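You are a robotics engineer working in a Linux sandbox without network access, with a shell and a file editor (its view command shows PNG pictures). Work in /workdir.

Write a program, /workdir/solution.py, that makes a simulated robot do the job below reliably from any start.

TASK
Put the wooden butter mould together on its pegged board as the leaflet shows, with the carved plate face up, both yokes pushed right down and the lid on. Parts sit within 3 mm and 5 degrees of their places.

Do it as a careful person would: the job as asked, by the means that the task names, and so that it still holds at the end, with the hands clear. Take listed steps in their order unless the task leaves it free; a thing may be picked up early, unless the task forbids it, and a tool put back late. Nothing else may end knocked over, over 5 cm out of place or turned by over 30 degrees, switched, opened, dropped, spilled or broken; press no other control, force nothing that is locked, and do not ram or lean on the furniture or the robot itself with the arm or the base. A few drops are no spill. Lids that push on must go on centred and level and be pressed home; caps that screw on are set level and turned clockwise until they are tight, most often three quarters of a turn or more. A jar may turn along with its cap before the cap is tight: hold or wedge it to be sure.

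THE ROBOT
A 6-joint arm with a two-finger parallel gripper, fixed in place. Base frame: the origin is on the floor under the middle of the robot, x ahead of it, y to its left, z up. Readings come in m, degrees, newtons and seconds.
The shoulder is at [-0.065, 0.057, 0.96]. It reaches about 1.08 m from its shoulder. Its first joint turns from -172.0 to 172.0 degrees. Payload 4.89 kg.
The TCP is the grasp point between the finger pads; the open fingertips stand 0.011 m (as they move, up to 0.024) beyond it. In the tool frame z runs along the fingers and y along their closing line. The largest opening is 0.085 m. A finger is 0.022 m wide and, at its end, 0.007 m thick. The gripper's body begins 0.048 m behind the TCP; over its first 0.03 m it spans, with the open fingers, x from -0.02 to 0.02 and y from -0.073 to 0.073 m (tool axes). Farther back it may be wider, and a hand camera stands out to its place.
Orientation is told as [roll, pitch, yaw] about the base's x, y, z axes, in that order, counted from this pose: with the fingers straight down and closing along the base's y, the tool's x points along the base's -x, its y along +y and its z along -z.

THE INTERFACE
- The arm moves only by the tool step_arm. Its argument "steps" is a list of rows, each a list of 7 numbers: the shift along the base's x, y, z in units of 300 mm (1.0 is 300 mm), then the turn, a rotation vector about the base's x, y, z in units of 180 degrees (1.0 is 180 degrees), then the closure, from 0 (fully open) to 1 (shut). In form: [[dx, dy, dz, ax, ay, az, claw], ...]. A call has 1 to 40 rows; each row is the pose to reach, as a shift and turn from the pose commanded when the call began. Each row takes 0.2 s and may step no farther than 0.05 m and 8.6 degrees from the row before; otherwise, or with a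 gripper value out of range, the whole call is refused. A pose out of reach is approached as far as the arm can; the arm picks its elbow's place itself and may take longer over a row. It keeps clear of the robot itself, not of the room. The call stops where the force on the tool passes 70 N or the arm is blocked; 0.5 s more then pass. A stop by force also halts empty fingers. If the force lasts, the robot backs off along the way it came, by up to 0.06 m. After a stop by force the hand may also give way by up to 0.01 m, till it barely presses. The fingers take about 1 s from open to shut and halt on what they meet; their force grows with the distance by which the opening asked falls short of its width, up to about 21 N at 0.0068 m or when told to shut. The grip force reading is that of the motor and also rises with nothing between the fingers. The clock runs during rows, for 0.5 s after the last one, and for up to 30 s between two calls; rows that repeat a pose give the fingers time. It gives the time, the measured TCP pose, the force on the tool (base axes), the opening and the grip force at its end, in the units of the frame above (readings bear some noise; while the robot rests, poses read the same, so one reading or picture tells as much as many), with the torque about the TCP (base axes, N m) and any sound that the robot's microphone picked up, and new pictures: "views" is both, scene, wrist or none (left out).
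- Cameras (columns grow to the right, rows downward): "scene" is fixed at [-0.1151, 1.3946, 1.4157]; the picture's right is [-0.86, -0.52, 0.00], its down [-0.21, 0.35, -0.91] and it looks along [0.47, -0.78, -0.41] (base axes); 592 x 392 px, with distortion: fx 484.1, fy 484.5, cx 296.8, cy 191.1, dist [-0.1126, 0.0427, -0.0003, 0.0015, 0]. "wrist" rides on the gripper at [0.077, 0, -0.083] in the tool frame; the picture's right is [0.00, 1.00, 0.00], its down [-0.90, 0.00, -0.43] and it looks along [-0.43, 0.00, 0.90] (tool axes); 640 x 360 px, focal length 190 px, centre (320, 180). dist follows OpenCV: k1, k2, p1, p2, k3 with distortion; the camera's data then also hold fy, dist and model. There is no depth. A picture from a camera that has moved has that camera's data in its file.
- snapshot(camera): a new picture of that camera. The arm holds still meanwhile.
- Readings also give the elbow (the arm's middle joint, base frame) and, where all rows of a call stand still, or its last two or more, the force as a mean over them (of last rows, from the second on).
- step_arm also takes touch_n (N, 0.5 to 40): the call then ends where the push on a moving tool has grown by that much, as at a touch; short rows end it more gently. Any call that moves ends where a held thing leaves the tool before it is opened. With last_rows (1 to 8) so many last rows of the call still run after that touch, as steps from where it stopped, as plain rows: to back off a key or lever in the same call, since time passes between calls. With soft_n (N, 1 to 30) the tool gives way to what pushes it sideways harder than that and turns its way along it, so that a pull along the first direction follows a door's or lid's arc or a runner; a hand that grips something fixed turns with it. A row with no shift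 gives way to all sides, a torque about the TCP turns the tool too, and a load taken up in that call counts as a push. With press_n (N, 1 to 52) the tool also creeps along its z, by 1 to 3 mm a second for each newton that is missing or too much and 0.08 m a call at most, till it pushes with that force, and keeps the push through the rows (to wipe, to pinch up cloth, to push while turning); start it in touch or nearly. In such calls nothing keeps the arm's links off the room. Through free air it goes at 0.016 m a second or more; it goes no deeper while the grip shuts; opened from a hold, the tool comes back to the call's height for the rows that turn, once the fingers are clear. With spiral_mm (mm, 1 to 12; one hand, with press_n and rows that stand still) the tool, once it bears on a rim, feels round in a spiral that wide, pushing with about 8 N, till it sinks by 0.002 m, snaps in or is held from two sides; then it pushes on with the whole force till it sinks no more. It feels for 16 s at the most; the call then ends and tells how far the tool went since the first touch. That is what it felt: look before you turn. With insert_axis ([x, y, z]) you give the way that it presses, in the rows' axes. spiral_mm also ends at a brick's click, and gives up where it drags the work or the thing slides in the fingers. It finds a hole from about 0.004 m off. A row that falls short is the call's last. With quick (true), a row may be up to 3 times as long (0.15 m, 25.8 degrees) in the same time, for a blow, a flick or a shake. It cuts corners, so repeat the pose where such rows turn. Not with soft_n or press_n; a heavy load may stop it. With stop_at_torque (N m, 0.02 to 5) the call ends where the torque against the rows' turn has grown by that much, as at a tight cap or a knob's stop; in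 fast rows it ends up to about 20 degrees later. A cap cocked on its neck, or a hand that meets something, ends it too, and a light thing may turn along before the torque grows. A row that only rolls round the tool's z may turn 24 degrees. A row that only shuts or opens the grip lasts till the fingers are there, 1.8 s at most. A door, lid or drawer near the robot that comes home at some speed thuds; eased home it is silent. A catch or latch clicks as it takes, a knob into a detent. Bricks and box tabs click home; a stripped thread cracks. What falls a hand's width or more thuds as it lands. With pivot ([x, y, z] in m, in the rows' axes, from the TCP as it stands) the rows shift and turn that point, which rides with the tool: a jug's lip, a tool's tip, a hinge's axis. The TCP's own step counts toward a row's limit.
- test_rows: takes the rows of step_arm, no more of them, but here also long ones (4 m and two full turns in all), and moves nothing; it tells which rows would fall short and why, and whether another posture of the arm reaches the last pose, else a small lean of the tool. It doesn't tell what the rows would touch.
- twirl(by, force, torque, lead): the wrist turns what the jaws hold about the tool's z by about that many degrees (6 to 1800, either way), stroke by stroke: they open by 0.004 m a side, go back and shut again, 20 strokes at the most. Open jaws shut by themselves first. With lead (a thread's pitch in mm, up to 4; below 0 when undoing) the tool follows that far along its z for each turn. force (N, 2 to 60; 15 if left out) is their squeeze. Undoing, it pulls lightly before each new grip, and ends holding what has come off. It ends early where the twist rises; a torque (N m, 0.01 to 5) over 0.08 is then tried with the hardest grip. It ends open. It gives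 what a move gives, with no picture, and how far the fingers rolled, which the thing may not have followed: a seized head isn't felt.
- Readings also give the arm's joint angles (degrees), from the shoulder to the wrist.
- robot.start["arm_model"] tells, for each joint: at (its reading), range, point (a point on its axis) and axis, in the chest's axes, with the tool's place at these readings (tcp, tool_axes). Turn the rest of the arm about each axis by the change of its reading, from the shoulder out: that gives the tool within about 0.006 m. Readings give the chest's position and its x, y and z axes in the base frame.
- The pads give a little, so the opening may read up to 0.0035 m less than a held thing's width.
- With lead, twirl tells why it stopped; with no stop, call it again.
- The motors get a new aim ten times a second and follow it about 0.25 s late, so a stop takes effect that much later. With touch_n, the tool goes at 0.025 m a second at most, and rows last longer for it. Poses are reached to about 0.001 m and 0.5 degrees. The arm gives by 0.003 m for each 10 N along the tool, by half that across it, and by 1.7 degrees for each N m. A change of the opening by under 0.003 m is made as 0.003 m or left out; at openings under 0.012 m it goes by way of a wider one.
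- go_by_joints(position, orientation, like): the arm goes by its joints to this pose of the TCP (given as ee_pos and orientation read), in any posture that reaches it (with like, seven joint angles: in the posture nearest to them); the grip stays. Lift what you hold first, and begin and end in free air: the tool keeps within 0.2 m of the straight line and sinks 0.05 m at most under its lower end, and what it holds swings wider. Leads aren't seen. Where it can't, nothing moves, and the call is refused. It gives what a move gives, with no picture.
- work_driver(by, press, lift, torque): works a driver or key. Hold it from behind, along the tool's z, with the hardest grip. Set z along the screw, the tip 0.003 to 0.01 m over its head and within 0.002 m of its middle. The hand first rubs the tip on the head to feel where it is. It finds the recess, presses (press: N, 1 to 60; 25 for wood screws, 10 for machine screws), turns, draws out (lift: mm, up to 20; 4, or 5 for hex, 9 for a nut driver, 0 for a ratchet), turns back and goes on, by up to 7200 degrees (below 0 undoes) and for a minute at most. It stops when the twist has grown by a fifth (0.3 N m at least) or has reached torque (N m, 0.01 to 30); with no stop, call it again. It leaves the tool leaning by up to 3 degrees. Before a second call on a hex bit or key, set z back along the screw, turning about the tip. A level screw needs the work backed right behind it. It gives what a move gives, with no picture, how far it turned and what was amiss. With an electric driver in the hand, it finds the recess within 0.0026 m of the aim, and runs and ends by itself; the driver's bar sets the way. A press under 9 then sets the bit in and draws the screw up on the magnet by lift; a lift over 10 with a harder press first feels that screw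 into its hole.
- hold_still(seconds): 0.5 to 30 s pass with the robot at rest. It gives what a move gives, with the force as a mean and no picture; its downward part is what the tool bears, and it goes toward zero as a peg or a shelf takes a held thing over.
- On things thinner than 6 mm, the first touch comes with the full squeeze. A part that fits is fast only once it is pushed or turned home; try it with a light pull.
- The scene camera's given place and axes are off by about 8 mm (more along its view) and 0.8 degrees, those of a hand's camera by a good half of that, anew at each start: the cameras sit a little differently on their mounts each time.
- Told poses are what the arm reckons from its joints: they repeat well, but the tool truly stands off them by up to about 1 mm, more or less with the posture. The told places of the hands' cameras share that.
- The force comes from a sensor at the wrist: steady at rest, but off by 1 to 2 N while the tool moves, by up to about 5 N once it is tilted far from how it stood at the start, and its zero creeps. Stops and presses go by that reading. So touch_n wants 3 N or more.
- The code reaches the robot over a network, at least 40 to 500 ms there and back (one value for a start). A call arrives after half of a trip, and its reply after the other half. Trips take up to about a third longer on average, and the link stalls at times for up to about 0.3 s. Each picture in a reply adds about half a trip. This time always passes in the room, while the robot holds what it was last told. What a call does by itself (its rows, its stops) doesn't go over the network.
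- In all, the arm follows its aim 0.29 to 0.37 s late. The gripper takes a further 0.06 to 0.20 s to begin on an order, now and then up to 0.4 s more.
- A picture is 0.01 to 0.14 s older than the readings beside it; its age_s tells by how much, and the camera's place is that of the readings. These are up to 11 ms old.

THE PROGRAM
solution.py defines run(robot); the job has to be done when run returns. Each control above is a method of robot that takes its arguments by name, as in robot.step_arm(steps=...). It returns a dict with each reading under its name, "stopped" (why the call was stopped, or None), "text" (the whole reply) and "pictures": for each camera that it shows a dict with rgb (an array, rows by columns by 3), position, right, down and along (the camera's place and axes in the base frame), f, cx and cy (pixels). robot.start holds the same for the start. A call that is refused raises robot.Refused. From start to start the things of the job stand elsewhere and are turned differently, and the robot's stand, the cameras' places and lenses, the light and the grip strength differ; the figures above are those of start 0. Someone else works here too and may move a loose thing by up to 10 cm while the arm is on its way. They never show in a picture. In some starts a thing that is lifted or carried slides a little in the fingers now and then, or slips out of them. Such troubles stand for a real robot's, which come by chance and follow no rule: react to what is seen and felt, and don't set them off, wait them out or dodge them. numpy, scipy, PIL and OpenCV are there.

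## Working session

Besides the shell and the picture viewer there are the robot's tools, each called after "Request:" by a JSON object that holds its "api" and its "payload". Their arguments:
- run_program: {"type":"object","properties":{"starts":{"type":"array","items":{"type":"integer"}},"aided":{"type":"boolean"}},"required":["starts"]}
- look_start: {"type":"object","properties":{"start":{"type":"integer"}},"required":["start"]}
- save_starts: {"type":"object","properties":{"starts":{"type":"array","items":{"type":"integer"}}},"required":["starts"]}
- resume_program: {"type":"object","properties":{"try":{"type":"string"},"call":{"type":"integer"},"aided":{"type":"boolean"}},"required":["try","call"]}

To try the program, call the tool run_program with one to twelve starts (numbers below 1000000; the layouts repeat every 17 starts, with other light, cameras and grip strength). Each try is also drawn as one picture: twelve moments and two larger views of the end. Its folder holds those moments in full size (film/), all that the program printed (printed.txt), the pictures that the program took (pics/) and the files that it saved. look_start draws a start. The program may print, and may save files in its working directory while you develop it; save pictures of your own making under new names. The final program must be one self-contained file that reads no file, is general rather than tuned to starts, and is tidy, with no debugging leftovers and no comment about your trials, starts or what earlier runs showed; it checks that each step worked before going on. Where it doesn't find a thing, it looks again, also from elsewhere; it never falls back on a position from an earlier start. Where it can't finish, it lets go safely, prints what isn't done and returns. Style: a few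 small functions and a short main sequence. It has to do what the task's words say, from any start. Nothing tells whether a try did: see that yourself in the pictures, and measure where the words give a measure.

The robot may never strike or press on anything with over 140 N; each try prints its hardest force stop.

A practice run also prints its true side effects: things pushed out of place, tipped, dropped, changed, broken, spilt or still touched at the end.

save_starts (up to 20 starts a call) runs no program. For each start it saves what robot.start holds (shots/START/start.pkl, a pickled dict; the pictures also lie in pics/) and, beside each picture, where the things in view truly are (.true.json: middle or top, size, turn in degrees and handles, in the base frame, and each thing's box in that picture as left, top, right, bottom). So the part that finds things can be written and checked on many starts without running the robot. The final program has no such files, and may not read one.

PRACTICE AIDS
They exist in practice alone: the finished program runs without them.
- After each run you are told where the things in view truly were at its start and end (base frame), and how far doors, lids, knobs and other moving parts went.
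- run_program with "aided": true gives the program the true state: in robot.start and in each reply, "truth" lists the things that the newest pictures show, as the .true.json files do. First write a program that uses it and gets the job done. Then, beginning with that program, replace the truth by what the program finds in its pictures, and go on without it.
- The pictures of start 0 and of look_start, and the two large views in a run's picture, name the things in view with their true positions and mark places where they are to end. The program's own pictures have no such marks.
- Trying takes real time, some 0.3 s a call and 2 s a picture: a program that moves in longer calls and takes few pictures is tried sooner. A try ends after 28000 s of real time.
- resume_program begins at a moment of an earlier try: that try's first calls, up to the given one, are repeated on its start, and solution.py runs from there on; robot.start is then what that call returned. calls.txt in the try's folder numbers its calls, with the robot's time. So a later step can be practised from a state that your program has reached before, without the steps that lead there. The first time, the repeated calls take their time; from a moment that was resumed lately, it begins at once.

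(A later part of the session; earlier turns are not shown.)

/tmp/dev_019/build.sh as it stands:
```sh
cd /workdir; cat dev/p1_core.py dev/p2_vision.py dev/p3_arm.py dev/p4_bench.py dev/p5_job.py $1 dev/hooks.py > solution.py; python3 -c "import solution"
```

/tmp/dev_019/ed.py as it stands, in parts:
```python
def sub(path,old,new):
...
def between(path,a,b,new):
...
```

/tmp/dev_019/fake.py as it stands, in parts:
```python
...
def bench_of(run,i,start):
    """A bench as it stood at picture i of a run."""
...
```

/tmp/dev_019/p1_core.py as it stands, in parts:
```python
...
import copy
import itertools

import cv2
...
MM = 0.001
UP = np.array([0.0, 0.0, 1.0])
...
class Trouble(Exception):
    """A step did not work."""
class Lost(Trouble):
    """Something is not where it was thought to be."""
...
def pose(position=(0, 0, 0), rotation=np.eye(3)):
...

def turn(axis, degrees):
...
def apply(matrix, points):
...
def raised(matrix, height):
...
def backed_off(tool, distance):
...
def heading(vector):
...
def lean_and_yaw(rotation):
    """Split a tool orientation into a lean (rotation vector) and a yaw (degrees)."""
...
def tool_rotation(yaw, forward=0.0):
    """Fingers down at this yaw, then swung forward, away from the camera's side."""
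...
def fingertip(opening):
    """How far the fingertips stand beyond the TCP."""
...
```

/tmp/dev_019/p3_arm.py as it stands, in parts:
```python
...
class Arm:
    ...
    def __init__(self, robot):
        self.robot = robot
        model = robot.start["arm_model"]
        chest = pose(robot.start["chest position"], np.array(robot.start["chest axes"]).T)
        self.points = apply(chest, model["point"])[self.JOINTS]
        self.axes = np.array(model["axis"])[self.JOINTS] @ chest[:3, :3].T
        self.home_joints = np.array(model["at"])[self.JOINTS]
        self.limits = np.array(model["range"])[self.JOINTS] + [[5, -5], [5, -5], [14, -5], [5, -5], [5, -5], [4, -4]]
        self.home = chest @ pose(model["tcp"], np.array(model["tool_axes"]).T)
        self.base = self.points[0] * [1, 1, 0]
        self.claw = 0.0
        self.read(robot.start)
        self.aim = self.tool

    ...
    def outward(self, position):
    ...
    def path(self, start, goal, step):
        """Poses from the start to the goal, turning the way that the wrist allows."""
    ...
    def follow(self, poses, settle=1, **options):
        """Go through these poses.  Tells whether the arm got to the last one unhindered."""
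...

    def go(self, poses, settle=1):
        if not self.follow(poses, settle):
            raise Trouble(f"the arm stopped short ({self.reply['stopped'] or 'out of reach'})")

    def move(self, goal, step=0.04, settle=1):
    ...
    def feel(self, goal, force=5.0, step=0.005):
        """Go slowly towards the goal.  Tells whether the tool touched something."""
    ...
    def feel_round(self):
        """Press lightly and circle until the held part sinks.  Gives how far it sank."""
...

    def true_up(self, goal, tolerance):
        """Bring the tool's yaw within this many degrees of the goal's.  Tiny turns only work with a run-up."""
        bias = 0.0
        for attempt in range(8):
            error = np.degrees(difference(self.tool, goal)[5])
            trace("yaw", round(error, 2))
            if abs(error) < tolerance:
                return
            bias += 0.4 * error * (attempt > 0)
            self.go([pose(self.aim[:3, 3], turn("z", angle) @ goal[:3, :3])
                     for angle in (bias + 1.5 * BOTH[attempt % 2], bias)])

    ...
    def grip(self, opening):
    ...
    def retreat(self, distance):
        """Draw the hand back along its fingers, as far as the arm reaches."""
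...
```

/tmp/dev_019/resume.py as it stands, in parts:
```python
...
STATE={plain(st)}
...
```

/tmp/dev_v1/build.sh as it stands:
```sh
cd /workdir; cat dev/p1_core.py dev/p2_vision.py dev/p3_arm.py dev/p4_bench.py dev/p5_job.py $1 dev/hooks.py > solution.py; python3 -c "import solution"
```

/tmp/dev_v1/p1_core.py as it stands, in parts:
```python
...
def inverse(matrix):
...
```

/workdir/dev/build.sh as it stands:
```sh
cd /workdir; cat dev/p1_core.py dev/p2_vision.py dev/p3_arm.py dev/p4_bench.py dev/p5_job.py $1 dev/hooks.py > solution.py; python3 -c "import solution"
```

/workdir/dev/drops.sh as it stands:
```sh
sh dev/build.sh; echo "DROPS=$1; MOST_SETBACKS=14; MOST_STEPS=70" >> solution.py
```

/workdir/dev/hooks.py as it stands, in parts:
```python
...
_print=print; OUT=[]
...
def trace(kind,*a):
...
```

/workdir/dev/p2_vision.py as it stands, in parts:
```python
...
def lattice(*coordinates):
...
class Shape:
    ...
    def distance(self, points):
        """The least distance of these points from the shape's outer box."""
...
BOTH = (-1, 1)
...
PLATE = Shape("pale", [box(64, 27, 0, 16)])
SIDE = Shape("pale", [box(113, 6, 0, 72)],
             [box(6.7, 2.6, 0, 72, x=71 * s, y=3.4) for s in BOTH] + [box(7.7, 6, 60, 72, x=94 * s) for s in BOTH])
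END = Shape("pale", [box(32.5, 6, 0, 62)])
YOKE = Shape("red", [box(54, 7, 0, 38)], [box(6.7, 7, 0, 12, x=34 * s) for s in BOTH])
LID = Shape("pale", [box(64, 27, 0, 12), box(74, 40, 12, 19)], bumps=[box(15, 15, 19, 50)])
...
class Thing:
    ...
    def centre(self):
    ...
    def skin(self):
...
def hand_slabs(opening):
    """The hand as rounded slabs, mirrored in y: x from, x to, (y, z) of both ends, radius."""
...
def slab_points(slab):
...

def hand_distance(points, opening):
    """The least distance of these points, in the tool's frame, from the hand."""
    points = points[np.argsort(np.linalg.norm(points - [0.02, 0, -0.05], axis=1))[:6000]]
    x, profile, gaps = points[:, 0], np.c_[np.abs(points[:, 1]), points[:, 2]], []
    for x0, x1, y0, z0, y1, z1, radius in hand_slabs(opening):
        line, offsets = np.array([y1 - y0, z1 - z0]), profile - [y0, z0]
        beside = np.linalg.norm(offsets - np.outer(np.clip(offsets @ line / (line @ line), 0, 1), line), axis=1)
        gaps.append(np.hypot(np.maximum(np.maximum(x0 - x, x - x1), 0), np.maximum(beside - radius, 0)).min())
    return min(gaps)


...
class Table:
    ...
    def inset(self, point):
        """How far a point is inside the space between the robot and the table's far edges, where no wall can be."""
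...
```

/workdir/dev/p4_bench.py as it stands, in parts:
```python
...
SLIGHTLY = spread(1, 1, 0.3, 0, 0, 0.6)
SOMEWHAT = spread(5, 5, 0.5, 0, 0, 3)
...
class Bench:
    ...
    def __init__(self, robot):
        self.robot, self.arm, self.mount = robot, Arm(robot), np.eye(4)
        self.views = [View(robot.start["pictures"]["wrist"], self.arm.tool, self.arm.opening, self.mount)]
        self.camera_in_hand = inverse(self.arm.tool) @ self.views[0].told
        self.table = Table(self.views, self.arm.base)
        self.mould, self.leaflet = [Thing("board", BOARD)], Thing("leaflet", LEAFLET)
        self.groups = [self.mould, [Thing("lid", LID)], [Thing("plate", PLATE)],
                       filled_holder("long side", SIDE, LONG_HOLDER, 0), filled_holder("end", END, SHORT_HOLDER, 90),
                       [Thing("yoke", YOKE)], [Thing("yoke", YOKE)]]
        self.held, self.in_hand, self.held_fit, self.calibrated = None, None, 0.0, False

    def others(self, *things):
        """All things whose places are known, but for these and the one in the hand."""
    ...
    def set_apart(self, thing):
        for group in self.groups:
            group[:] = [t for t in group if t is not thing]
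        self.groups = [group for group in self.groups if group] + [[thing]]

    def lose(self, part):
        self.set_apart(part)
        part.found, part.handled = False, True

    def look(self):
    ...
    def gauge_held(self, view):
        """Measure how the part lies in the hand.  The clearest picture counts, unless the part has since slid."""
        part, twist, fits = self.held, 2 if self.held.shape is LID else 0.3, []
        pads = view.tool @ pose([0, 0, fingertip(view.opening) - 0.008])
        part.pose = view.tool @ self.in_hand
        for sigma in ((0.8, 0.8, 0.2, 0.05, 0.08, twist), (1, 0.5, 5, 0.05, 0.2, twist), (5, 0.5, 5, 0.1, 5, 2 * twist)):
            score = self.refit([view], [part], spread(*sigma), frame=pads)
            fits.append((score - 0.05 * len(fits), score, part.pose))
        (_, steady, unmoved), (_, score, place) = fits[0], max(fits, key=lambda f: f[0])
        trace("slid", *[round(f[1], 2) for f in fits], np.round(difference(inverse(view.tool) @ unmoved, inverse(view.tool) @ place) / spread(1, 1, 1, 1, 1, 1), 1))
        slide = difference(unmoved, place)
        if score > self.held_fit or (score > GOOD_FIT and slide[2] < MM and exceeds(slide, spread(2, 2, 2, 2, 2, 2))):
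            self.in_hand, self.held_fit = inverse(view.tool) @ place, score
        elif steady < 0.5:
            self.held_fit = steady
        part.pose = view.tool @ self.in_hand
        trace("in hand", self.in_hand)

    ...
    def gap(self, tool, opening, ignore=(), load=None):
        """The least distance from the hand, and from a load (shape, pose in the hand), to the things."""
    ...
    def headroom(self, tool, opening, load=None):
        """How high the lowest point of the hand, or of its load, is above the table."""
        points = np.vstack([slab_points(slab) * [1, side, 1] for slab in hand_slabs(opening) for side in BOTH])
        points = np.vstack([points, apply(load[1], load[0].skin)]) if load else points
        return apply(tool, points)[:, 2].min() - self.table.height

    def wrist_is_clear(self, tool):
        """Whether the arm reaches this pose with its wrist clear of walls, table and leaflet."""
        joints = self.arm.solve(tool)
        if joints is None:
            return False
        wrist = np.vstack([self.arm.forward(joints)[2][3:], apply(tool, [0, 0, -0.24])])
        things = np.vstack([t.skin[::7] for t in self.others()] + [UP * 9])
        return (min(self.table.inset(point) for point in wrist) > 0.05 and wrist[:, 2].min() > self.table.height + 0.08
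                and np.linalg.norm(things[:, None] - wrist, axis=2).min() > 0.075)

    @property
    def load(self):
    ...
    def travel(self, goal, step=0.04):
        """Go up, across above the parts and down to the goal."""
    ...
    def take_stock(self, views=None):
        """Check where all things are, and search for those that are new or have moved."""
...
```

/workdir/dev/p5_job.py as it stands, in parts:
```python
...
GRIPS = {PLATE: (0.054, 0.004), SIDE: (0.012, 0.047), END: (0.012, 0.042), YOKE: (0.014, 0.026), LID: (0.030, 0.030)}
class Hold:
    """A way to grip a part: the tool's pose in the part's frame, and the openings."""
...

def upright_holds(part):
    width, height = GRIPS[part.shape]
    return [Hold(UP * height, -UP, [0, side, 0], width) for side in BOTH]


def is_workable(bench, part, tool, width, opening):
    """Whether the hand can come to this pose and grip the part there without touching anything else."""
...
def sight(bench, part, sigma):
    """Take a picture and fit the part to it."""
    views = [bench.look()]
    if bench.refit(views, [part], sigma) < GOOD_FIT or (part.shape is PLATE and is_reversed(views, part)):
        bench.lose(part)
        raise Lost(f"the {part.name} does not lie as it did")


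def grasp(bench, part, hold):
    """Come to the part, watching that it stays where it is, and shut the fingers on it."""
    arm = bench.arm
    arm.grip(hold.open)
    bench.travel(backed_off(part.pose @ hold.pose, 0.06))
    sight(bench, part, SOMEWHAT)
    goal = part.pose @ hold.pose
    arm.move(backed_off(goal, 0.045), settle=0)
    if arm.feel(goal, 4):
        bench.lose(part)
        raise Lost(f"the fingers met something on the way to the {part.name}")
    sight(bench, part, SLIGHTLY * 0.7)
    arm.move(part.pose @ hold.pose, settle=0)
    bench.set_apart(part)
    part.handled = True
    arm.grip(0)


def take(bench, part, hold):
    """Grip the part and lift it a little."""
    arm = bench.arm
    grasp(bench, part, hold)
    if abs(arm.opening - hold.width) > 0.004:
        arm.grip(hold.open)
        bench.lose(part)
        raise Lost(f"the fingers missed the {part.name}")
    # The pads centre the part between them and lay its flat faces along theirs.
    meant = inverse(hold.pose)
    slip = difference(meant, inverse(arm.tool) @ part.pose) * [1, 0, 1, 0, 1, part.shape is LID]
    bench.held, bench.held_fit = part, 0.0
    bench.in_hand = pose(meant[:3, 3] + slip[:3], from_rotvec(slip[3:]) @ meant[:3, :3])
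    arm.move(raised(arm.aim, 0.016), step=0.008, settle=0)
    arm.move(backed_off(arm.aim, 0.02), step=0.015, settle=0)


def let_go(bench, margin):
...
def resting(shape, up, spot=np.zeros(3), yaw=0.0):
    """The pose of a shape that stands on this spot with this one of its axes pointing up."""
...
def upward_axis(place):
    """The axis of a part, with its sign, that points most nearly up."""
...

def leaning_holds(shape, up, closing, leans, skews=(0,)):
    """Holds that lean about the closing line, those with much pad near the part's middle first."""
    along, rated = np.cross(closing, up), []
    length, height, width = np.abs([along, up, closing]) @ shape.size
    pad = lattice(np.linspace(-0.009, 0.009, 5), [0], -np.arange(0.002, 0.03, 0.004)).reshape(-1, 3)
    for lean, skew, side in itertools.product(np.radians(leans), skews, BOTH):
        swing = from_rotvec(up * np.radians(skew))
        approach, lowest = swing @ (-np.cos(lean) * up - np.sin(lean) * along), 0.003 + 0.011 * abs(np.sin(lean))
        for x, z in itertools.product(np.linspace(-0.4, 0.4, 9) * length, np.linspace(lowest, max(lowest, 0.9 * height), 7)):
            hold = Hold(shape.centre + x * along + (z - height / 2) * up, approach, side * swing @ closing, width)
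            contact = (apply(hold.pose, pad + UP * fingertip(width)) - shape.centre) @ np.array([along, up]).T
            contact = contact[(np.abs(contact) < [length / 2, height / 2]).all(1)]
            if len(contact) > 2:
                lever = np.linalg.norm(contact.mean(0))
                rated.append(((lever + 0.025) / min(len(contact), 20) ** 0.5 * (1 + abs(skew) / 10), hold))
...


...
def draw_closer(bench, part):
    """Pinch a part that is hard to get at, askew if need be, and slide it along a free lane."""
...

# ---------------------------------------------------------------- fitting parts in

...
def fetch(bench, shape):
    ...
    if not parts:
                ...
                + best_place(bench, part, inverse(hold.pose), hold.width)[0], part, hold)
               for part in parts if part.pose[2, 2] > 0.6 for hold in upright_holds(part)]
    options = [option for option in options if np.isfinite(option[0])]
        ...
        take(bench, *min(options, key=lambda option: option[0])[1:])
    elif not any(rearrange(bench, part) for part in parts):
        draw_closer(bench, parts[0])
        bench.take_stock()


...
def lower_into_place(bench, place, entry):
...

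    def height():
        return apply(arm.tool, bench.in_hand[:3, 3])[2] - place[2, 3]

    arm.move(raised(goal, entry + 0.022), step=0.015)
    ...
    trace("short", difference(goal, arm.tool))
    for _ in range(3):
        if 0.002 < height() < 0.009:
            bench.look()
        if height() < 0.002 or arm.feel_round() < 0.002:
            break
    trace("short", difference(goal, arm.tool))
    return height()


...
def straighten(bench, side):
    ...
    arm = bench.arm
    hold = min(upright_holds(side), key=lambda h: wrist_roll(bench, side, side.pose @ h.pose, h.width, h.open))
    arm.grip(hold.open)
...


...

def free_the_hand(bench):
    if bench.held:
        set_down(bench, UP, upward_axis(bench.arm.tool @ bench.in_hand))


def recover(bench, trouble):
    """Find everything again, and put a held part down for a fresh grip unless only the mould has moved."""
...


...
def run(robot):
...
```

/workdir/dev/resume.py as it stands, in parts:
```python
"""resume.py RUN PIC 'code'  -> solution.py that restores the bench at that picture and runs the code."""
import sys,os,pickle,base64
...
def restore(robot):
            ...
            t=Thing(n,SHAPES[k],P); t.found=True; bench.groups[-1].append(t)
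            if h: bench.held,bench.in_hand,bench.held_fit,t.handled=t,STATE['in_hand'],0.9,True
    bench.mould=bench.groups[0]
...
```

```bash
cd /workdir && python3 - <<'E'
import sys; sys.path.insert(0,'dev')
from ed import *
sub('p1_core.py','import itertools\n','import functools\nimport itertools\n')
sub('p2_vision.py','''def hand_distance(points, opening):''','''def hand_points(opening):
    return np.vstack([slab_points(slab) * [1, side, 1] for slab in hand_slabs(opening) for side in BOTH])


def hand_distance(points, opening):''')
sub('p4_bench.py','''        points = np.vstack([slab_points(slab) * [1, side, 1] for slab in hand_slabs(opening) for side in BOTH])
        points = np.vstack([points, apply(load[1], load[0].skin)]) if load else points
''','''        points = np.vstack([hand_points(opening), apply(load[1], load[0].skin)]) if load else hand_points(opening)
''')
sub('p4_bench.py','''with its wrist clear of walls, table and leaflet."""''','''with its wrist clear of walls, table, things and the robot's stand."""''')
sub('p4_bench.py','''                and np.linalg.norm(things[:, None] - wrist, axis=2).min() > 0.075)''','''                and np.linalg.norm(things[:, None] - wrist, axis=2).min() > 0.075
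                and np.linalg.norm(wrist - self.arm.stand, axis=1).min() > 0.26)''')
sub('p3_arm.py','''        self.base = self.points[0] * [1, 1, 0]
''','''        self.base, self.stand = self.points[0] * [1, 1, 0], self.points[0] - 0.16 * UP
''')
sub('p3_arm.py','''    def true_up(''','''    def rub(self, shift):
        """Press down lightly and move sideways."""
        self.go(self.path(self.aim, pose(shift) @ self.aim, 0.01), press_n=5, insert_axis=[0, 0, -1])
        self.aim = self.tool

    def true_up(''')
sub('p3_arm.py','''    def go(self, poses, settle=1):
        if not self.follow(poses, settle):''','''    def go(self, poses, settle=1, **options):
        if not self.follow(poses, settle, **options):''')
sub('p4_bench.py','''        part, twist, fits = self.held, 2 if self.held.shape is LID else 0.3, []
        pads = view.tool @ pose([0, 0, fingertip(view.opening) - 0.008])
        part.pose = view.tool @ self.in_hand
        for sigma in ((0.8, 0.8, 0.2, 0.05, 0.08, twist), (1, 0.5, 5, 0.05, 0.2, twist), (5, 0.5, 5, 0.1, 5, 2 * twist)):
''','''        part, twist, fits = self.held, 2 if self.held.shape is LID else 0.3, []
        pads = view.tool @ pose([0, 0, fingertip(view.opening) - 0.008])
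        for sigma in ((0.8, 0.8, 0.2, 0.05, 0.08, twist), (0.6, 0.8, 5, 0.05, 0.1, twist), (5, 0.8, 5, 0.1, 5, 2 * twist)):
            part.pose = view.tool @ self.in_hand
''')
sub('p4_bench.py','self.held, self.in_hand, self.held_fit, self.calibrated = None, None, 0.0, False','self.held, self.as_gripped, self.in_hand, self.held_fit = None, None, None, 0.0\n        self.calibrated = False')
sub('p5_job.py','''    bench.in_hand = pose(meant[:3, 3]''','''    bench.in_hand = bench.as_gripped = pose(meant[:3, 3]''')

# grasp and take in one
between('p5_job.py','def grasp(bench, part, hold):','    # The pads centre','''def approach(bench, part, hold):
    """Bring the fingers near the part, and see that it is still where it was."""
    bench.arm.grip(hold.open)
    bench.travel(backed_off(part.pose @ hold.pose, 0.06))
    sight(bench, part, SOMEWHAT)
    bench.arm.move(backed_off(part.pose @ hold.pose, 0.045), settle=0)


def take(bench, part, hold):
    """Grip the part and lift it a little."""
    arm = bench.arm
    approach(bench, part, hold)
    if arm.feel(part.pose @ hold.pose, 4):
        raise bench.lose(part, "is not clear of the fingers")
    sight(bench, part, SLIGHTLY * 0.7)
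    arm.move(part.pose @ hold.pose, settle=0)
    arm.grip(0)
    if abs(arm.opening - hold.width) > 0.004:
        arm.grip(hold.open)
        raise bench.lose(part, "is not between the fingers")
    bench.set_apart(part)
''')
sub('p5_job.py','''        bench.lose(part)
        raise Lost(f"the {part.name} does not lie as it did")''','''        raise bench.lose(part, "does not lie as it did")''')
sub('p5_job.py','''            bench.lose(part)
            raise Lost(f"the {part.name} does not sit right")''','''            raise bench.lose(part, "does not sit right")''')
sub('p4_bench.py','''    def lose(self, part):
        self.set_apart(part)
        part.found, part.handled = False, True
''','''    def lose(self, part, reason):
        """Note that a part has to be searched for.  Gives the trouble to raise."""
        self.set_apart(part)
        part.found = False
        return Lost(f"the {part.name} {reason}")
''')
sub('p4_bench.py','''        self.groups = [group for group in self.groups if group] + [[thing]]
''','''        self.groups = [group for group in self.groups if group] + [[thing]]
        thing.handled = True
''')
sub('p5_job.py','''def upright_holds(part):
    width, height = GRIPS[part.shape]''','''def upright_holds(shape):
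    width, height = GRIPS[shape]''')
sub('p5_job.py','for hold in upright_holds(part)]','for hold in upright_holds(shape)]')
sub('p5_job.py','min(upright_holds(side),','min(upright_holds(SIDE),')

between('p5_job.py','def leaning_holds(','# ---------------------------------------------------------------- fitting parts in','''def leaning_holds(shape, up, closing, new_up):
    """Holds that can turn the part about the closing line until new_up points up, each with how poor a grip it is."""
    along = np.cross(closing, up)
    length, height, width = np.abs([along, up, closing]) @ shape.size
    pad = lattice(np.linspace(-0.009, 0.009, 5), [0], -np.arange(0.002, 0.03, 0.004)).reshape(-1, 3)
    leans = (along @ new_up) * np.array([45, 35, 55]) if along @ new_up else [0, 20, -20, 40, -40]
    for lean, side in itertools.product(np.radians(leans), BOTH):
        lowest = 0.003 + 0.011 * abs(np.sin(lean))
        heights = np.unique(np.linspace(lowest, max(lowest, 0.9 * height), 7))
        for x, z in itertools.product(np.linspace(-0.4, 0.4, 9) * length, heights):
            hold = Hold(shape.centre + x * along + (z - height / 2) * up, -np.cos(lean) * up - np.sin(lean) * along,
                        side * closing, width)
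            contact = (apply(hold.pose, pad + UP * fingertip(width)) - shape.centre) @ np.array([along, up]).T
            contact = contact[(np.abs(contact) < [length / 2, height / 2]).all(1)]
            if (len(contact) > 2 and hand_distance(apply(inverse(hold.pose), shape.skin), hold.open) > 2 * MM
                    and apply(resting(shape, new_up) @ hold.pose, hand_points(width))[:, 2].min() > 2 * MM):
                yield (np.linalg.norm(contact.mean(0)) + 0.025) / min(len(contact), 20) ** 0.5, hold


@functools.cache
def handlings(shape, up, turning):
    """Good holds, each with the axis that it brings up: by a quarter turn towards upright, or by no turn."""
    up, (x, y, z) = np.array(up), np.eye(3)
    if not turning:
        ways = [(axis, up) for axis in (x, y, z) if not axis @ up and axis @ shape.size < 0.082]
    elif up[1]:
        ways = [(x, z)] if shape is END else [(z, x), (z, -x)]
    else:
        ways = [(y, x), (y, -x)] if up[2] < 0 else [(y, z)] * bool(up[0])
    rated = [(poorness, hold, new_up) for closing, new_up in ways
             for poorness, hold in leaning_holds(shape, up, closing, new_up)]
    return [(hold, new_up) for _, hold, new_up in sorted(rated, key=lambda entry: entry[0])[:60]]


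def is_handy(bench, part, place):
    """Whether a part in this place can be gripped for its next step."""
    turns = handlings(part.shape, tuple(upward_axis(place)), True)[:8]
    return any(is_workable(bench, part, place @ hold.pose, hold.width, hold.open + 0.01)
               for hold in [hold for hold, _ in turns] or upright_holds(part.shape))


def free_places_on_table(bench, part, up, in_hand, width):
    """Clear places within easy reach where the hand can stand the part with this axis up."""
    table = bench.table
    spots = apply(table.pose, lattice(*[np.arange(0.14 - h, h - 0.14, 0.05) for h in table.half], [0]).reshape(-1, 3))
    things = np.vstack([t.skin[::11] for t in bench.others(part)])
    room = np.linalg.norm(spots[:, None, :2] - things[:, :2], axis=2).min(1)
    stretch = np.abs(np.linalg.norm((spots - bench.arm.base)[:, :2], axis=1) - 0.62)
    for spot in spots[np.argsort(stretch - 3 * np.minimum(room, 0.16))[:16]]:
        for yaw in heading(bench.arm.outward(spot)) + np.array([0, 180, 90, -90, 45, -45, 135, -135]):
            place = resting(part.shape, up, spot, yaw)
            tool = raised(place, 0.008) @ inverse(in_hand)
            if (is_workable(bench, part, tool, width, width + 0.02)
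                    and bench.gap(tool, width, [part], (part.shape, in_hand)) > 0.04):
                yield place


def handy_place(bench, part, up, in_hand, width):
    return next((p for p in free_places_on_table(bench, part, up, in_hand, width) if is_handy(bench, part, p)), None)


def set_down(bench, place):
    """Stand the held part in this place on the table."""
    arm, part = bench.arm, bench.held
    bench.travel(raised(place @ inverse(bench.in_hand), 0.05), step=0.025)
    bench.look()
    goal = place @ inverse(bench.in_hand)
    arm.move(raised(goal, 0.03))
    arm.feel(raised(goal, -0.012), 3.5, step=0.003)
    let_go(bench, 0.016)
    part.pose = place


def free_the_hand(bench):
    """Put a held part down on a clear place, upright if the hand allows."""
    if bench.held:
        for up in (UP, upward_axis(bench.arm.tool @ bench.in_hand), *np.eye(3), *-np.eye(3)):
            for place in free_places_on_table(bench, bench.held, up, bench.in_hand, bench.arm.opening):
                return set_down(bench, place)
        raise Trouble(f"there is no room to put the {bench.held.name} down")


def rearrange(bench, part, turning):
    """Carry the part to a handier place, with or without a quarter turn.  Tells whether there was a way."""
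    options = ((hold, up) for hold, up in handlings(part.shape, tuple(upward_axis(part.pose)), turning)
               if is_workable(bench, part, part.pose @ hold.pose, hold.width, hold.open))
    for hold, up in itertools.islice(options, 6):
        place = handy_place(bench, part, up, inverse(hold.pose), hold.width)
        if place is not None:
            trace("rearrange", part.name, upward_axis(part.pose), up, np.round(place[:2, 3], 2))
            take(bench, part, hold)
            set_down(bench, place)
            return True
    return False


def free_lanes(bench, part):
    """Level shifts that take the part away from the things round it, those to a handy place first."""
    things = np.vstack([t.skin for t in bench.others(part)])
    things = things[things[:, 2] > part.skin[:, 2].min() + 2 * MM]
    lanes = [length * turn("z", angle)[:, 0] for length in (0.05, 0.09, 0.13, 0.18) for angle in range(0, 360, 20)]
    lanes = [lane for lane in lanes if bench.table.inset(part.centre + lane) > 0.12
             and all(part.shape.distance(apply(inverse(part.pose), things - t * lane)) > 0.02 * t
                     for t in (0.2, 0.4, 0.6, 0.8, 1))]
    return sorted(lanes, key=lambda lane: not is_handy(bench, part, pose(lane) @ part.pose))


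def drag(bench, part):
    """Put the fingertips on top of a part that cannot be gripped, and slide it.  Tells whether there was a way."""
    arm, back = bench.arm, inverse(part.pose)
    top = np.r_[part.centre[:2], part.skin[:, 2].max()]
    holds = []
    for forward, twist in itertools.product((0, 25, 40, 50), (0, 25, -25, 90, -90)):
        _, closing, fingers = (back[:3, :3] @ tool_rotation(heading(arm.outward(top)) + twist, forward)).T
        holds.append(Hold(apply(back, top + UP * 0.011 * np.sin(np.radians(forward))), fingers, closing, 0.0))
    for lane, hold in itertools.product(free_lanes(bench, part), holds):
        if all(is_workable(bench, part, pose(t * lane) @ part.pose @ hold.pose, 0.0, hold.open) for t in (0, 0.5, 1)):
            trace("drag", part.name, np.round(lane, 2))
            approach(bench, part, hold)
            arm.move(raised(part.pose @ hold.pose, 0.015))
            if not arm.feel(raised(arm.aim, -0.025), 4):
                raise bench.lose(part, "is not under the fingers")
            bench.set_apart(part)
            arm.rub(lane)
            arm.retreat(0.05)
            part.pose = pose(lane) @ part.pose
            return True
    return False


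''')
sub('p5_job.py','''    elif not any(rearrange(bench, part) for part in parts):
        draw_closer(bench, parts[0])
        bench.take_stock()
''','''    elif not any(rearrange(bench, p, True) or rearrange(bench, p, False) or drag(bench, p) for p in parts):
        raise Trouble(f"the hand cannot get at the {parts[0].name}")
''')
between('p5_job.py','def free_the_hand(bench):\n    if bench.held:','def recover(','')
sub('p5_job.py','''    def height():
        return apply(arm.tool, bench.in_hand[:3, 3])[2] - place[2, 3]
''','''    def height(in_hand=None):
        return (arm.tool @ (bench.in_hand if in_hand is None else in_hand))[2, 3] - place[2, 3]
''')
sub('p5_job.py','''    for _ in range(3):
        if 0.002 < height() < 0.009:
            bench.look()
        if height() < 0.002 or arm.feel_round() < 0.002:
            break
''','''    for _ in range(3):
        if 0.002 < height() < 0.009:
            bench.look()
        # A long side is too narrow for the camera to tell a slide in the fingers from a catch at one end.
        if height(bench.as_gripped if bench.held.shape is SIDE else None) < 0.002 or arm.feel_round() < 0.002:
            break
''')
sub('resume.py',"bench.held,bench.in_hand,bench.held_fit,t.handled=t,STATE['in_hand'],0.9,True","bench.held,bench.in_hand,bench.as_gripped,bench.held_fit,t.handled=t,STATE['in_hand'],STATE['in_hand'],0.9,True\n            t.handled=t.handled or abs(P[2,2])<0.99")
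E
sh dev/build.sh
cat > dev/p1.py <<'E'
import sys,time;sys.path.insert(0,'dev')
from fake import *
for sh,n in ((PLATE,'plate'),(SIDE,'side'),(END,'end'),(YOKE,'yoke'),(LID,'lid')):
    out=[]; t0=time.time()
    for up in [*np.eye(3),*-np.eye(3)]:
        out.append(f"{up.astype(int).tolist()}:{len(handlings(sh,tuple(up),True))}/{len(handlings(sh,tuple(up),False))}")
    S._print(n,*out,round(time.time()-t0,1))
def plan(run,pic,shape):
    b,view,L=bench_of(run,pic,int(run.split('start')[1])%17)
    for p in [t for t in b.others(*b.mould) if t.shape is shape]:
        S.take=lambda *a:None; S.set_down=lambda *a:None; S.approach=lambda b,p,h:(_ for _ in ()).throw(StopIteration(np.round(lean_and_yaw((p.pose@h.pose)[:3,:3])[0],2)))
        t0=time.time(); S.OUT.clear()
        try: r=rearrange(b,p,True) or rearrange(b,p,False) or drag(b,p)
        except Exception as e: r=repr(e.__cause__ or e)
        S._print(run,np.round(p.centre,2),upward_axis(p.pose),r,S.OUT,round(time.time()-t0,1))
plan('020_start2',62,SIDE); plan('020_start4',49,SIDE); plan('020_start6',104,YOKE); plan('020_start0',28,PLATE); plan('015_start24',15,PLATE)
E
python3 dev/p1.py
```

```text
plate [1, 0, 0]:60/60 [0, 1, 0]:60/60 [0, 0, 1]:0/60 [-1, 0, 0]:60/60 [0, -1, 0]:60/60 [0, 0, -1]:60/60 12.2
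side [1, 0, 0]:60/60 [0, 1, 0]:60/60 [0, 0, 1]:0/60 [-1, 0, 0]:60/60 [0, -1, 0]:60/60 [0, 0, -1]:60/60 12.1
end [1, 0, 0]:60/60 [0, 1, 0]:60/60 [0, 0, 1]:0/60 [-1, 0, 0]:60/60 [0, -1, 0]:60/60 [0, 0, -1]:60/60 14.1
yoke [1, 0, 0]:60/60 [0, 1, 0]:60/60 [0, 0, 1]:0/60 [-1, 0, 0]:60/60 [0, -1, 0]:60/60 [0, 0, -1]:60/60 11.8
lid [1, 0, 0]:60/60 [0, 1, 0]:60/60 [0, 0, 1]:0/60 [-1, 0, 0]:60/60 [0, -1, 0]:60/60 [0, 0, -1]:60/60 13.8
020_start2 [0.79 0.39 0.79] [0. 0. 1.] True ['     rearrange long side [0. 0. 1.] [0. 0. 1.] [0.41 0.5 ]'] 0.1
020_start2 [0.5  0.27 0.75] [-0. -1. -0.] StopIteration(array([-0.,  0.,  0.])) ['     drag long side [-0.05  0.02  0.  ]'] 1.0
020_start4 [0.86 0.34 0.79] [0. 0. 1.] True ['     rearrange long side [0. 0. 1.] [0. 0. 1.] [ 0.46 -0.4 ]'] 0.1
020_start4 [0.78 0.13 0.75] [0. 1. 0.] StopIteration(array([-0., -0.,  0.])) ['     drag long side [-0.04  0.03  0.  ]'] 0.8
020_start6 [0.29 0.45 0.76] [0. 0. 1.] True ['     rearrange yoke [0. 0. 1.] [0. 0. 1.] [0.68 0.04]'] 0.1
020_start6 [0.14 0.67 0.75] [0. 1. 0.] True ['     rearrange yoke [0. 1. 0.] [1. 0. 0.] [0.7  0.04]'] 0.2
020_start0 [0.41 0.39 0.75] [0. 0. 1.] StopIteration(array([ 0., -0.,  0.])) ['     drag plate [0.01 0.05 0.  ]'] 0.8
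015_start24 [ 0.8  -0.7   0.75] [0. 0. 1.] StopIteration(array([-0.3 , -0.32,  0.  ])) ['     drag plate [-0.1   0.08  0.  ]'] 0.8
```

```bash
cd /workdir && sh dev/drops.sh "{'plate':0.5,'long side':0.35,'end':0.5,'yoke':0.5,'lid':0.7}"; cat > dev/rec.sh <<'E'
for d in "$@"; do echo "== $d"; grep -e HUNTED -e rearrange -e ' drag ' -e Setback -e ' off ' -e '!!' -e Error -e '^calls' $d/trace.txt | grep -v -e '!!.*left the tool' | sed 's/^ *//; s/Setback: //; s/the arm stopped short//; s/\.0\([],]\)/\1/g; s/; the commanded.*//; s/-0\./0./g; s/\.\([] ]\)/\1/g' | cut -c1-150 | awk '/^off/{if($8>0.8 && $4<1.5)next} {if(seen[$0]++>1)next; print}'; done
E
```

```text
(no output)
```

Request:
{"api": "run_program", "payload": {"starts": [7,0,2,4], "aided": true}}

```text
start 7: the program ran to its end; ended at 1442 s after 789 calls; force stops 0; side effects: none; picture: runs/022_start7/film.png
truly, at the start (base frame, m): mould board middle [0.56, -0.268, 0.755], turned -19.0 degrees; carved plate middle [0.8, -0.702, 0.748], turned -101.0 degrees; long mould side middle [0.709, -0.024, 0.786], turned -89.0 degrees; short mould end middle [0.724, -0.425, 0.781], turned -84.0 degrees; locking yoke middle [0.592, 0.109, 0.759], turned 92.0 degrees; long mould side middle [0.767, -0.023, 0.786], turned 91.0 degrees; short mould end middle [0.731, -0.482, 0.781], turned -84.0 degrees; locking yoke middle [0.562, -0.012, 0.759], turned -90.0 degrees; mould lid middle [0.477, -0.492, 0.765], turned -47.0 degrees; long draining holder middle [0.738, -0.023, 0.751], turned -89.0 degrees
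truly, at the end (base frame, m): mould board middle [0.559, -0.268, 0.755], turned -20.0 degrees; carved plate middle [0.559, -0.268, 0.77], turned -20.0 degrees; long mould side middle [0.546, -0.304, 0.788], turned -20.0 degrees; short mould end middle [0.493, -0.244, 0.793], turned -20.0 degrees; locking yoke middle [0.592, 0.109, 0.759], turned 92.0 degrees; long mould side middle [0.572, -0.232, 0.788], turned 160.0 degrees; short mould end middle [0.605, -0.285, 0.833], turned 160.0 degrees; locking yoke middle [0.562, -0.012, 0.759], turned -90.0 degrees; mould lid middle [0.477, -0.492, 0.765], turned -47.0 degrees; short draining holder middle [0.728, -0.453, 0.751], turned -84.0 degrees; long draining holder middle [0.738, -0.023, 0.751], turned -89.0 degrees
Setback: the arm stopped short (practice drop of end at [0.7248, -0.4236, 0.8539]).
Setback: the end does not lie as it did.
Setback: the arm stopped short (practice drop of end at [0.5971, -0.3033, 0.9356]).
Setback: the board is not where it was.
Setback: the board is not where it was.
Setback: the board is not where it was.
Setback: the board is not where it was.
Setback: the board is not where it was.
Setback: the board is not where it was.
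Setback: the board is not where it was.
Setback: the board is not where it was.
Setback: the board is not where it was.
Setback: the board is not where it was.
Setback: the board is not where it was.
Setback: the board is not where it was.
done False missing 4
calls 789 pictures 316 robot time 1442.2 cpu 189

start 0: the program ran to its end; ended at 1676 s after 743 calls; force stops 0; side effects: none; picture: runs/022_start0/film.png
truly, at the start (base frame, m): mould board middle [0.48, 0.317, 0.755], turned 48.0 degrees; carved plate middle [0.816, -0.12, 0.748], turned -146.0 degrees; long mould side middle [0.697, 0.573, 0.786], turned -104.0 degrees; short mould end middle [0.748, 0.17, 0.781], turned -116.0 degrees; locking yoke middle [0.435, 0.602, 0.759], turned -166.0 degrees; long mould side middle [0.753, 0.559, 0.786], turned 76.0 degrees; short mould end middle [0.723, 0.118, 0.781], turned -116.0 degrees; locking yoke middle [0.521, 0.543, 0.759], turned -132.0 degrees; mould lid middle [0.556, -0.007, 0.765], turned 3.0 degrees
truly, at the end (base frame, m): mould board middle [0.486, 0.313, 0.755], turned 49.0 degrees; long mould side middle [0.512, 0.291, 0.788], turned 49.0 degrees; locking yoke middle [0.425, 0.242, 0.819], turned 50.0 degrees; long mould side middle [0.46, 0.336, 0.788], turned -131.0 degrees; short mould end middle [0.439, 0.26, 0.793], turned -130.0 degrees; locking yoke middle [0.548, 0.385, 0.819], turned -130.0 degrees; mould lid middle [0.487, 0.314, 0.837], turned 49.0 degrees; short draining holder middle [0.736, 0.145, 0.751], turned -116.0 degrees; long draining holder middle [0.725, 0.566, 0.751], turned -104.0 degrees
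Setback: the arm stopped short (practice drop of long side at [0.4579, 0.3406, 0.8736]).
Setback: the arm stopped short (practice drop of long side at [0.4883, 0.3369, 0.894]).
Setback: the arm stopped short (practice drop of end at [0.3616, 0.1798, 0.9658]).
Setback: the end does not lie as it did.
Setback: the end does not lie as it did.
Setback: the arm stopped short (practice drop of end at [0.7299, 0.2057, 0.9238]).
Setback: the arm stopped short (practice drop of yoke at [0.4279, 0.5607, 0.907]).
Setback: the arm stopped short (practice drop of yoke at [0.6192, 0.4689, 0.9481]).
done True missing 0
calls 743 pictures 214 robot time 1675.8 cpu 123

start 2: the program ran to its end; ended at 1370 s after 729 calls; force stops 0; side effects: none; picture: runs/022_start2/film.png
truly, at the start (base frame, m): mould board middle [0.526, 0.165, 0.755], turned 4.0 degrees; carved plate middle [0.933, -0.067, 0.748], turned 120.0 degrees; long mould side middle [0.731, 0.4, 0.786], turned -103.0 degrees; short mould end middle [0.775, -0.008, 0.781], turned -86.0 degrees; locking yoke middle [0.608, 0.578, 0.759], turned -124.0 degrees; long mould side middle [0.787, 0.387, 0.786], turned 77.0 degrees; short mould end middle [0.779, -0.066, 0.781], turned -86.0 degrees; locking yoke middle [0.571, 0.358, 0.759], turned -113.0 degrees; mould lid middle [0.619, -0.05, 0.765], turned -83.0 degrees
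truly, at the end (base frame, m): mould board middle [0.526, 0.165, 0.755], turned 4.0 degrees; carved plate middle [0.526, 0.164, 0.77], turned -177.0 degrees; long mould side middle [0.525, 0.203, 0.788], turned -176.0 degrees; short mould end middle [0.475, 0.161, 0.833], turned 12.0 degrees; locking yoke middle [0.608, 0.578, 0.759], turned -124.0 degrees; long mould side middle [0.529, 0.127, 0.788], turned 4.0 degrees; short mould end middle [0.779, -0.066, 0.781], turned -86.0 degrees; locking yoke middle [0.571, 0.358, 0.759], turned -113.0 degrees; mould lid middle [0.619, -0.05, 0.765], turned -83.0 degrees; short draining holder middle [0.777, -0.037, 0.751], turned -86.0 degrees; long draining holder middle [0.759, 0.393, 0.751], turned -103.0 degrees
Setback: the arm stopped short (stopped in row 1: the held thing left the tool; the commanded pose is now the measured one).
Setback: the arm stopped short (practice drop of end at [0.4798, 0.1828, 0.9347]).
Setback: the board is not where it was.
Setback: the board is not where it was.
Setback: the board is not where it was.
Setback: the board is not where it was.
Setback: the board is not where it was.
Setback: the board is not where it was.
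Setback: the board is not where it was.
Setback: the board is not where it was.
Setback: the board is not where it was.
Setback: the board is not where it was.
Setback: the board is not where it was.
Setback: the board is not where it was.
Setback: the board is not where it was.
done False missing 5
calls 729 pictures 307 robot time 1369.5 cpu 171

start 4: the program ran to its end; ended at 676 s after 329 calls; force stops 0; side effects: none; picture: runs/022_start4/film.png
truly, at the start (base frame, m): mould board middle [0.749, 0.019, 0.755], turned 172.0 degrees; carved plate middle [0.743, -0.362, 0.748], turned 16.0 degrees; long mould side middle [0.806, 0.335, 0.786], turned -83.0 degrees; short mould end middle [0.824, -0.168, 0.781], turned -83.0 degrees; locking yoke middle [0.601, 0.48, 0.759], turned -77.0 degrees; long mould side middle [0.863, 0.342, 0.786], turned 97.0 degrees; short mould end middle [0.831, -0.226, 0.781], turned -83.0 degrees; locking yoke middle [0.509, 0.168, 0.759], turned 47.0 degrees; mould lid middle [0.587, -0.182, 0.765], turned -86.0 degrees
truly, at the end (base frame, m): mould board middle [0.75, 0.019, 0.755], turned 172.0 degrees; long mould side middle [0.755, 0.052, 0.788], turned 172.0 degrees; short mould end middle [0.681, 0.028, 0.793], turned 172.0 degrees; locking yoke middle [0.658, 0.031, 0.819], turned 172.0 degrees; long mould side middle [0.746, -0.015, 0.788], turned -8.0 degrees; locking yoke middle [0.844, 0.006, 0.819], turned -8.0 degrees; mould lid middle [0.751, 0.018, 0.837], turned -8.0 degrees; short draining holder middle [0.828, -0.197, 0.751], turned -83.0 degrees; butter mould leaflet middle [1.072, 0.102, 0.873], turned -78.0 degrees; long draining holder middle [0.834, 0.338,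 0.751], turned -83.0 degrees
Setback: the arm stopped short (practice drop of lid at [0.7673, -0.0085, 0.9218]).
done True missing 0
calls 329 pictures 85 robot time 676.1 cpu 33
```

```bash
cd /workdir; sh dev/rec.sh runs/022_start* | cut -c1-120; for s in 7 2; do grep -A32 'practice drop of end' runs/022_start$s/trace.txt | tail -34 | grep -e board -e local -e Setback | head -8; done
```

```text
== runs/022_start0
 (practice drop of long side at [0.4579, 0.3406, 0.8736]).
HUNTED [36] long side 0.83 at [411, 376, 757] up [-0, 0.94, 0.35] off 1.3
HUNTED [40] long side 0.87 at [411, 376, 758] up [-0, 0.94, 0.35] off 1.3
rearrange long side [0 1 0] [1 0 0] [ 0.75 0.16]
rearrange long side [1 0 0] [0 0 1] [0.36 0.45]
 (practice drop of long side at [0.4883, 0.3369, 0.894]).
HUNTED [69] long side 0.93 at [452, 372, 797] up [-0, 0.01, 1] off 1.2
!! call 271 ['heard: thud'] [0.3616, 0.1798, 0.9658] 0.0239
 (practice drop of end at [0.3616, 0.1798, 0.9658]).
HUNTED [91] end 0.91 at [426, 173, 770] up [-0, 0.01, 1] off 1.1
rearrange end [0 0 1] [0 0 1] [ 0.76 0.15]
the end does not lie as it did.
HUNTED [105] end 0.92 at [426, 173, 770] up [-0, 0.01, 1] off 1.1
rearrange end [0 0 1] [0 0 1] [ 0.76 0.15]
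the end does not lie as it did.
!! call 355 ['heard: thud'] [0.7601, 0.1493, 0.9166] 0.0853
HUNTED [119] end 0.87 at [711, -85, 745] up [0.01, 1, 0.02] off 1.3
rearrange end [0 1 0] [0 0 1] [ 0.76 0.15]
 (practice drop of end at [0.7299, 0.2057, 0.9238]).
HUNTED [143] end 0.96 at [751, 178, 780] up [-0, 0.34, 0.94] off 1.4
 (practice drop of yoke at [0.4279, 0.5607, 0.907]).
HUNTED [164] yoke 0.92 at [428, 603, 746] up [-0, 1, 0.01] off 1.2
rearrange yoke [0 1 0] [1 0 0] [0.37 0.52]
rearrange yoke [1 0 0] [0 0 1] [ 0.76 0.15]
!! call 612 ['heard: thud'] [0.6192, 0.4689, 0.9481] 0.026
 (practice drop of yoke at [0.6192, 0.4689, 0.9481]).
HUNTED [191] yoke 0.87 at [602, 457, 746] up [0, 1, 0.01] off 1.7
rearrange yoke [0 1 0] [-1 0 0] [0.38 0.54]
rearrange yoke [-1 0 0] [0 0 1] [0.36 0.55]
calls 743 pictures 214 robot time 1675.8 cpu 123
== runs/022_start2
 (stopped in row 1: the held thing left the tool
HUNTED [26] plate 0.83 at [932, -69, 747] up [0, 0.01, 1] off 1.5
HUNTED [30] plate 0.83 at [932, -69, 747] up [0, 0, 1] off 1.0
 (practice drop of end at [0.4798, 0.1828, 0.9347]).
HUNTED [65] end 0.94 at [476, 161, 833] up [0.64, 0.12, 0.76] off 1.2
the board is not where it was.
the board is not where it was.
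calls 729 pictures 307 robot time 1369.5 cpu 171
== runs/022_start4
 (practice drop of lid at [0.7673, 0.0085, 0.9218]).
HUNTED [76] lid 0.86 at [767, -8, 851] up [0.02, 0.01, 1] off 1.3
calls 329 pictures 85 robot time 676.1 cpu 33
== runs/022_start7
drag plate [0.1   0.08  0  ]
 (practice drop of end at [0.7248, 0.4236, 0.8539]).
HUNTED [49] end 0.94 at [726, -432, 781] up [0, 0.33, 0.94] off 1.2
rearrange end [0 0 1] [0 0 1] [ 0.36 0.65]
the end does not lie as it did.
!! call 194 ['heard: thud'] [0.3603, 0.6501, 0.9178] 0.0852
HUNTED [64] end 0.76 at [330, -631, 747] up [0.01, 1, 0.01] off 1.4
HUNTED [67] end 0.75 at [330, -631, 747] up [-0, 1, 0] off 1.2
rearrange end [0 1 0] [0 0 1] [ 0.36 0.65]
 (practice drop of end at [0.5971, 0.3033, 0.9356]).
HUNTED [93] end 0.89 at [606, -284, 834] up [0.68, -0, 0.73] off 1.7
the board is not where it was.
the board is not where it was.
calls 789 pictures 316 robot time 1442.2 cpu 189
Setback: the arm stopped short (practice drop of end at [0.5971, -0.3033, 0.9356]).
  [89] fit boardx5 0.61 at [560.3, -267.7, 740.8] yaw 160.51 up [0.0, 0.0, 1.0]
  [93] fit boardx5 0.65 at [560.2, -267.7, 740.9] yaw 160.50 up [0.0, 0.0, 1.0]
  [99] fit boardx5 0.67 at [560.3, -267.6, 740.7] yaw 160.47 up [0.0, 0.0, 1.0]
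  [105] fit boardx5 0.65 at [560.7, -268.0, 740.8] yaw 160.42 up [0.0, 0.0, 1.0]
  [106] fit boardx5 0.49 at [561.8, -265.0, 740.2] yaw 160.45 up [0.0, 0.0, 1.0]
Setback: the board is not where it was.
Setback: the arm stopped short (practice drop of end at [0.4798, 0.1828, 0.9347]).
  [61] fit boardx4 0.65 at [527.3, 164.8, 739.3] yaw 3.50 up [0.0, 0.0, 1.0]
  [65] fit boardx4 0.66 at [527.3, 164.8, 739.3] yaw 3.51 up [0.0, 0.0, 1.0]
  [71] fit boardx4 0.70 at [527.5, 164.8, 739.3] yaw -176.49 up [0.0, 0.0, 1.0]
  [77] fit boardx4 0.66 at [527.3, 165.1, 739.5] yaw 3.56 up [0.0, 0.0, 1.0]
  [78] fit boardx4 0.50 at [527.5, 161.4, 739.7] yaw 3.68 up [0.0, 0.0, 1.0]
Setback: the board is not where it was.
```

```bash
cd /workdir && grep -h -B3 'does not lie' runs/022_start0/trace.txt runs/022_start7/trace.txt | cut -c1-100; python3 dev/show.py 022_start0 92,93,106 1.5 3 180,0,460,300
```

```text
     rearrange end [0. 0. 1.] [0. 0. 1.] [ 0.76 -0.15]
  [94] fit endx1 0.95 at [426.2, 172.9, 739.2] yaw 137.80 up [-0.0, -0.01, 1.0]
  [95] fit endx1 0.69 at [426.2, 172.7, 739.1] yaw 137.78 up [-0.0, -0.01, 1.0]
Setback: the end does not lie as it did.
--
     slid 0.81 0.48 0.9 [0. 0. 0. 0. 0. 0.]
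     in hand [-11.6, 0.23, 32.87] [20.19, -0.0, -90.0]
  [111] fit endx1 0.11 at [759.9, -145.2, 739.4] yaw -12.24 up [0.0, 0.0, 1.0]
Setback: the end does not lie as it did.
--
     slid 0.66 0.57 0.95 [-1.3  0.   0.  -0.  -1.   0.1]
     in hand [-10.48, 0.0, 31.1] [20.75, -0.0, -89.92]
  [55] fit endx1 0.10 at [358.4, -644.6, 740.7] yaw -65.31 up [0.0, 0.0, 1.0]
Setback: the end does not lie as it did.
```

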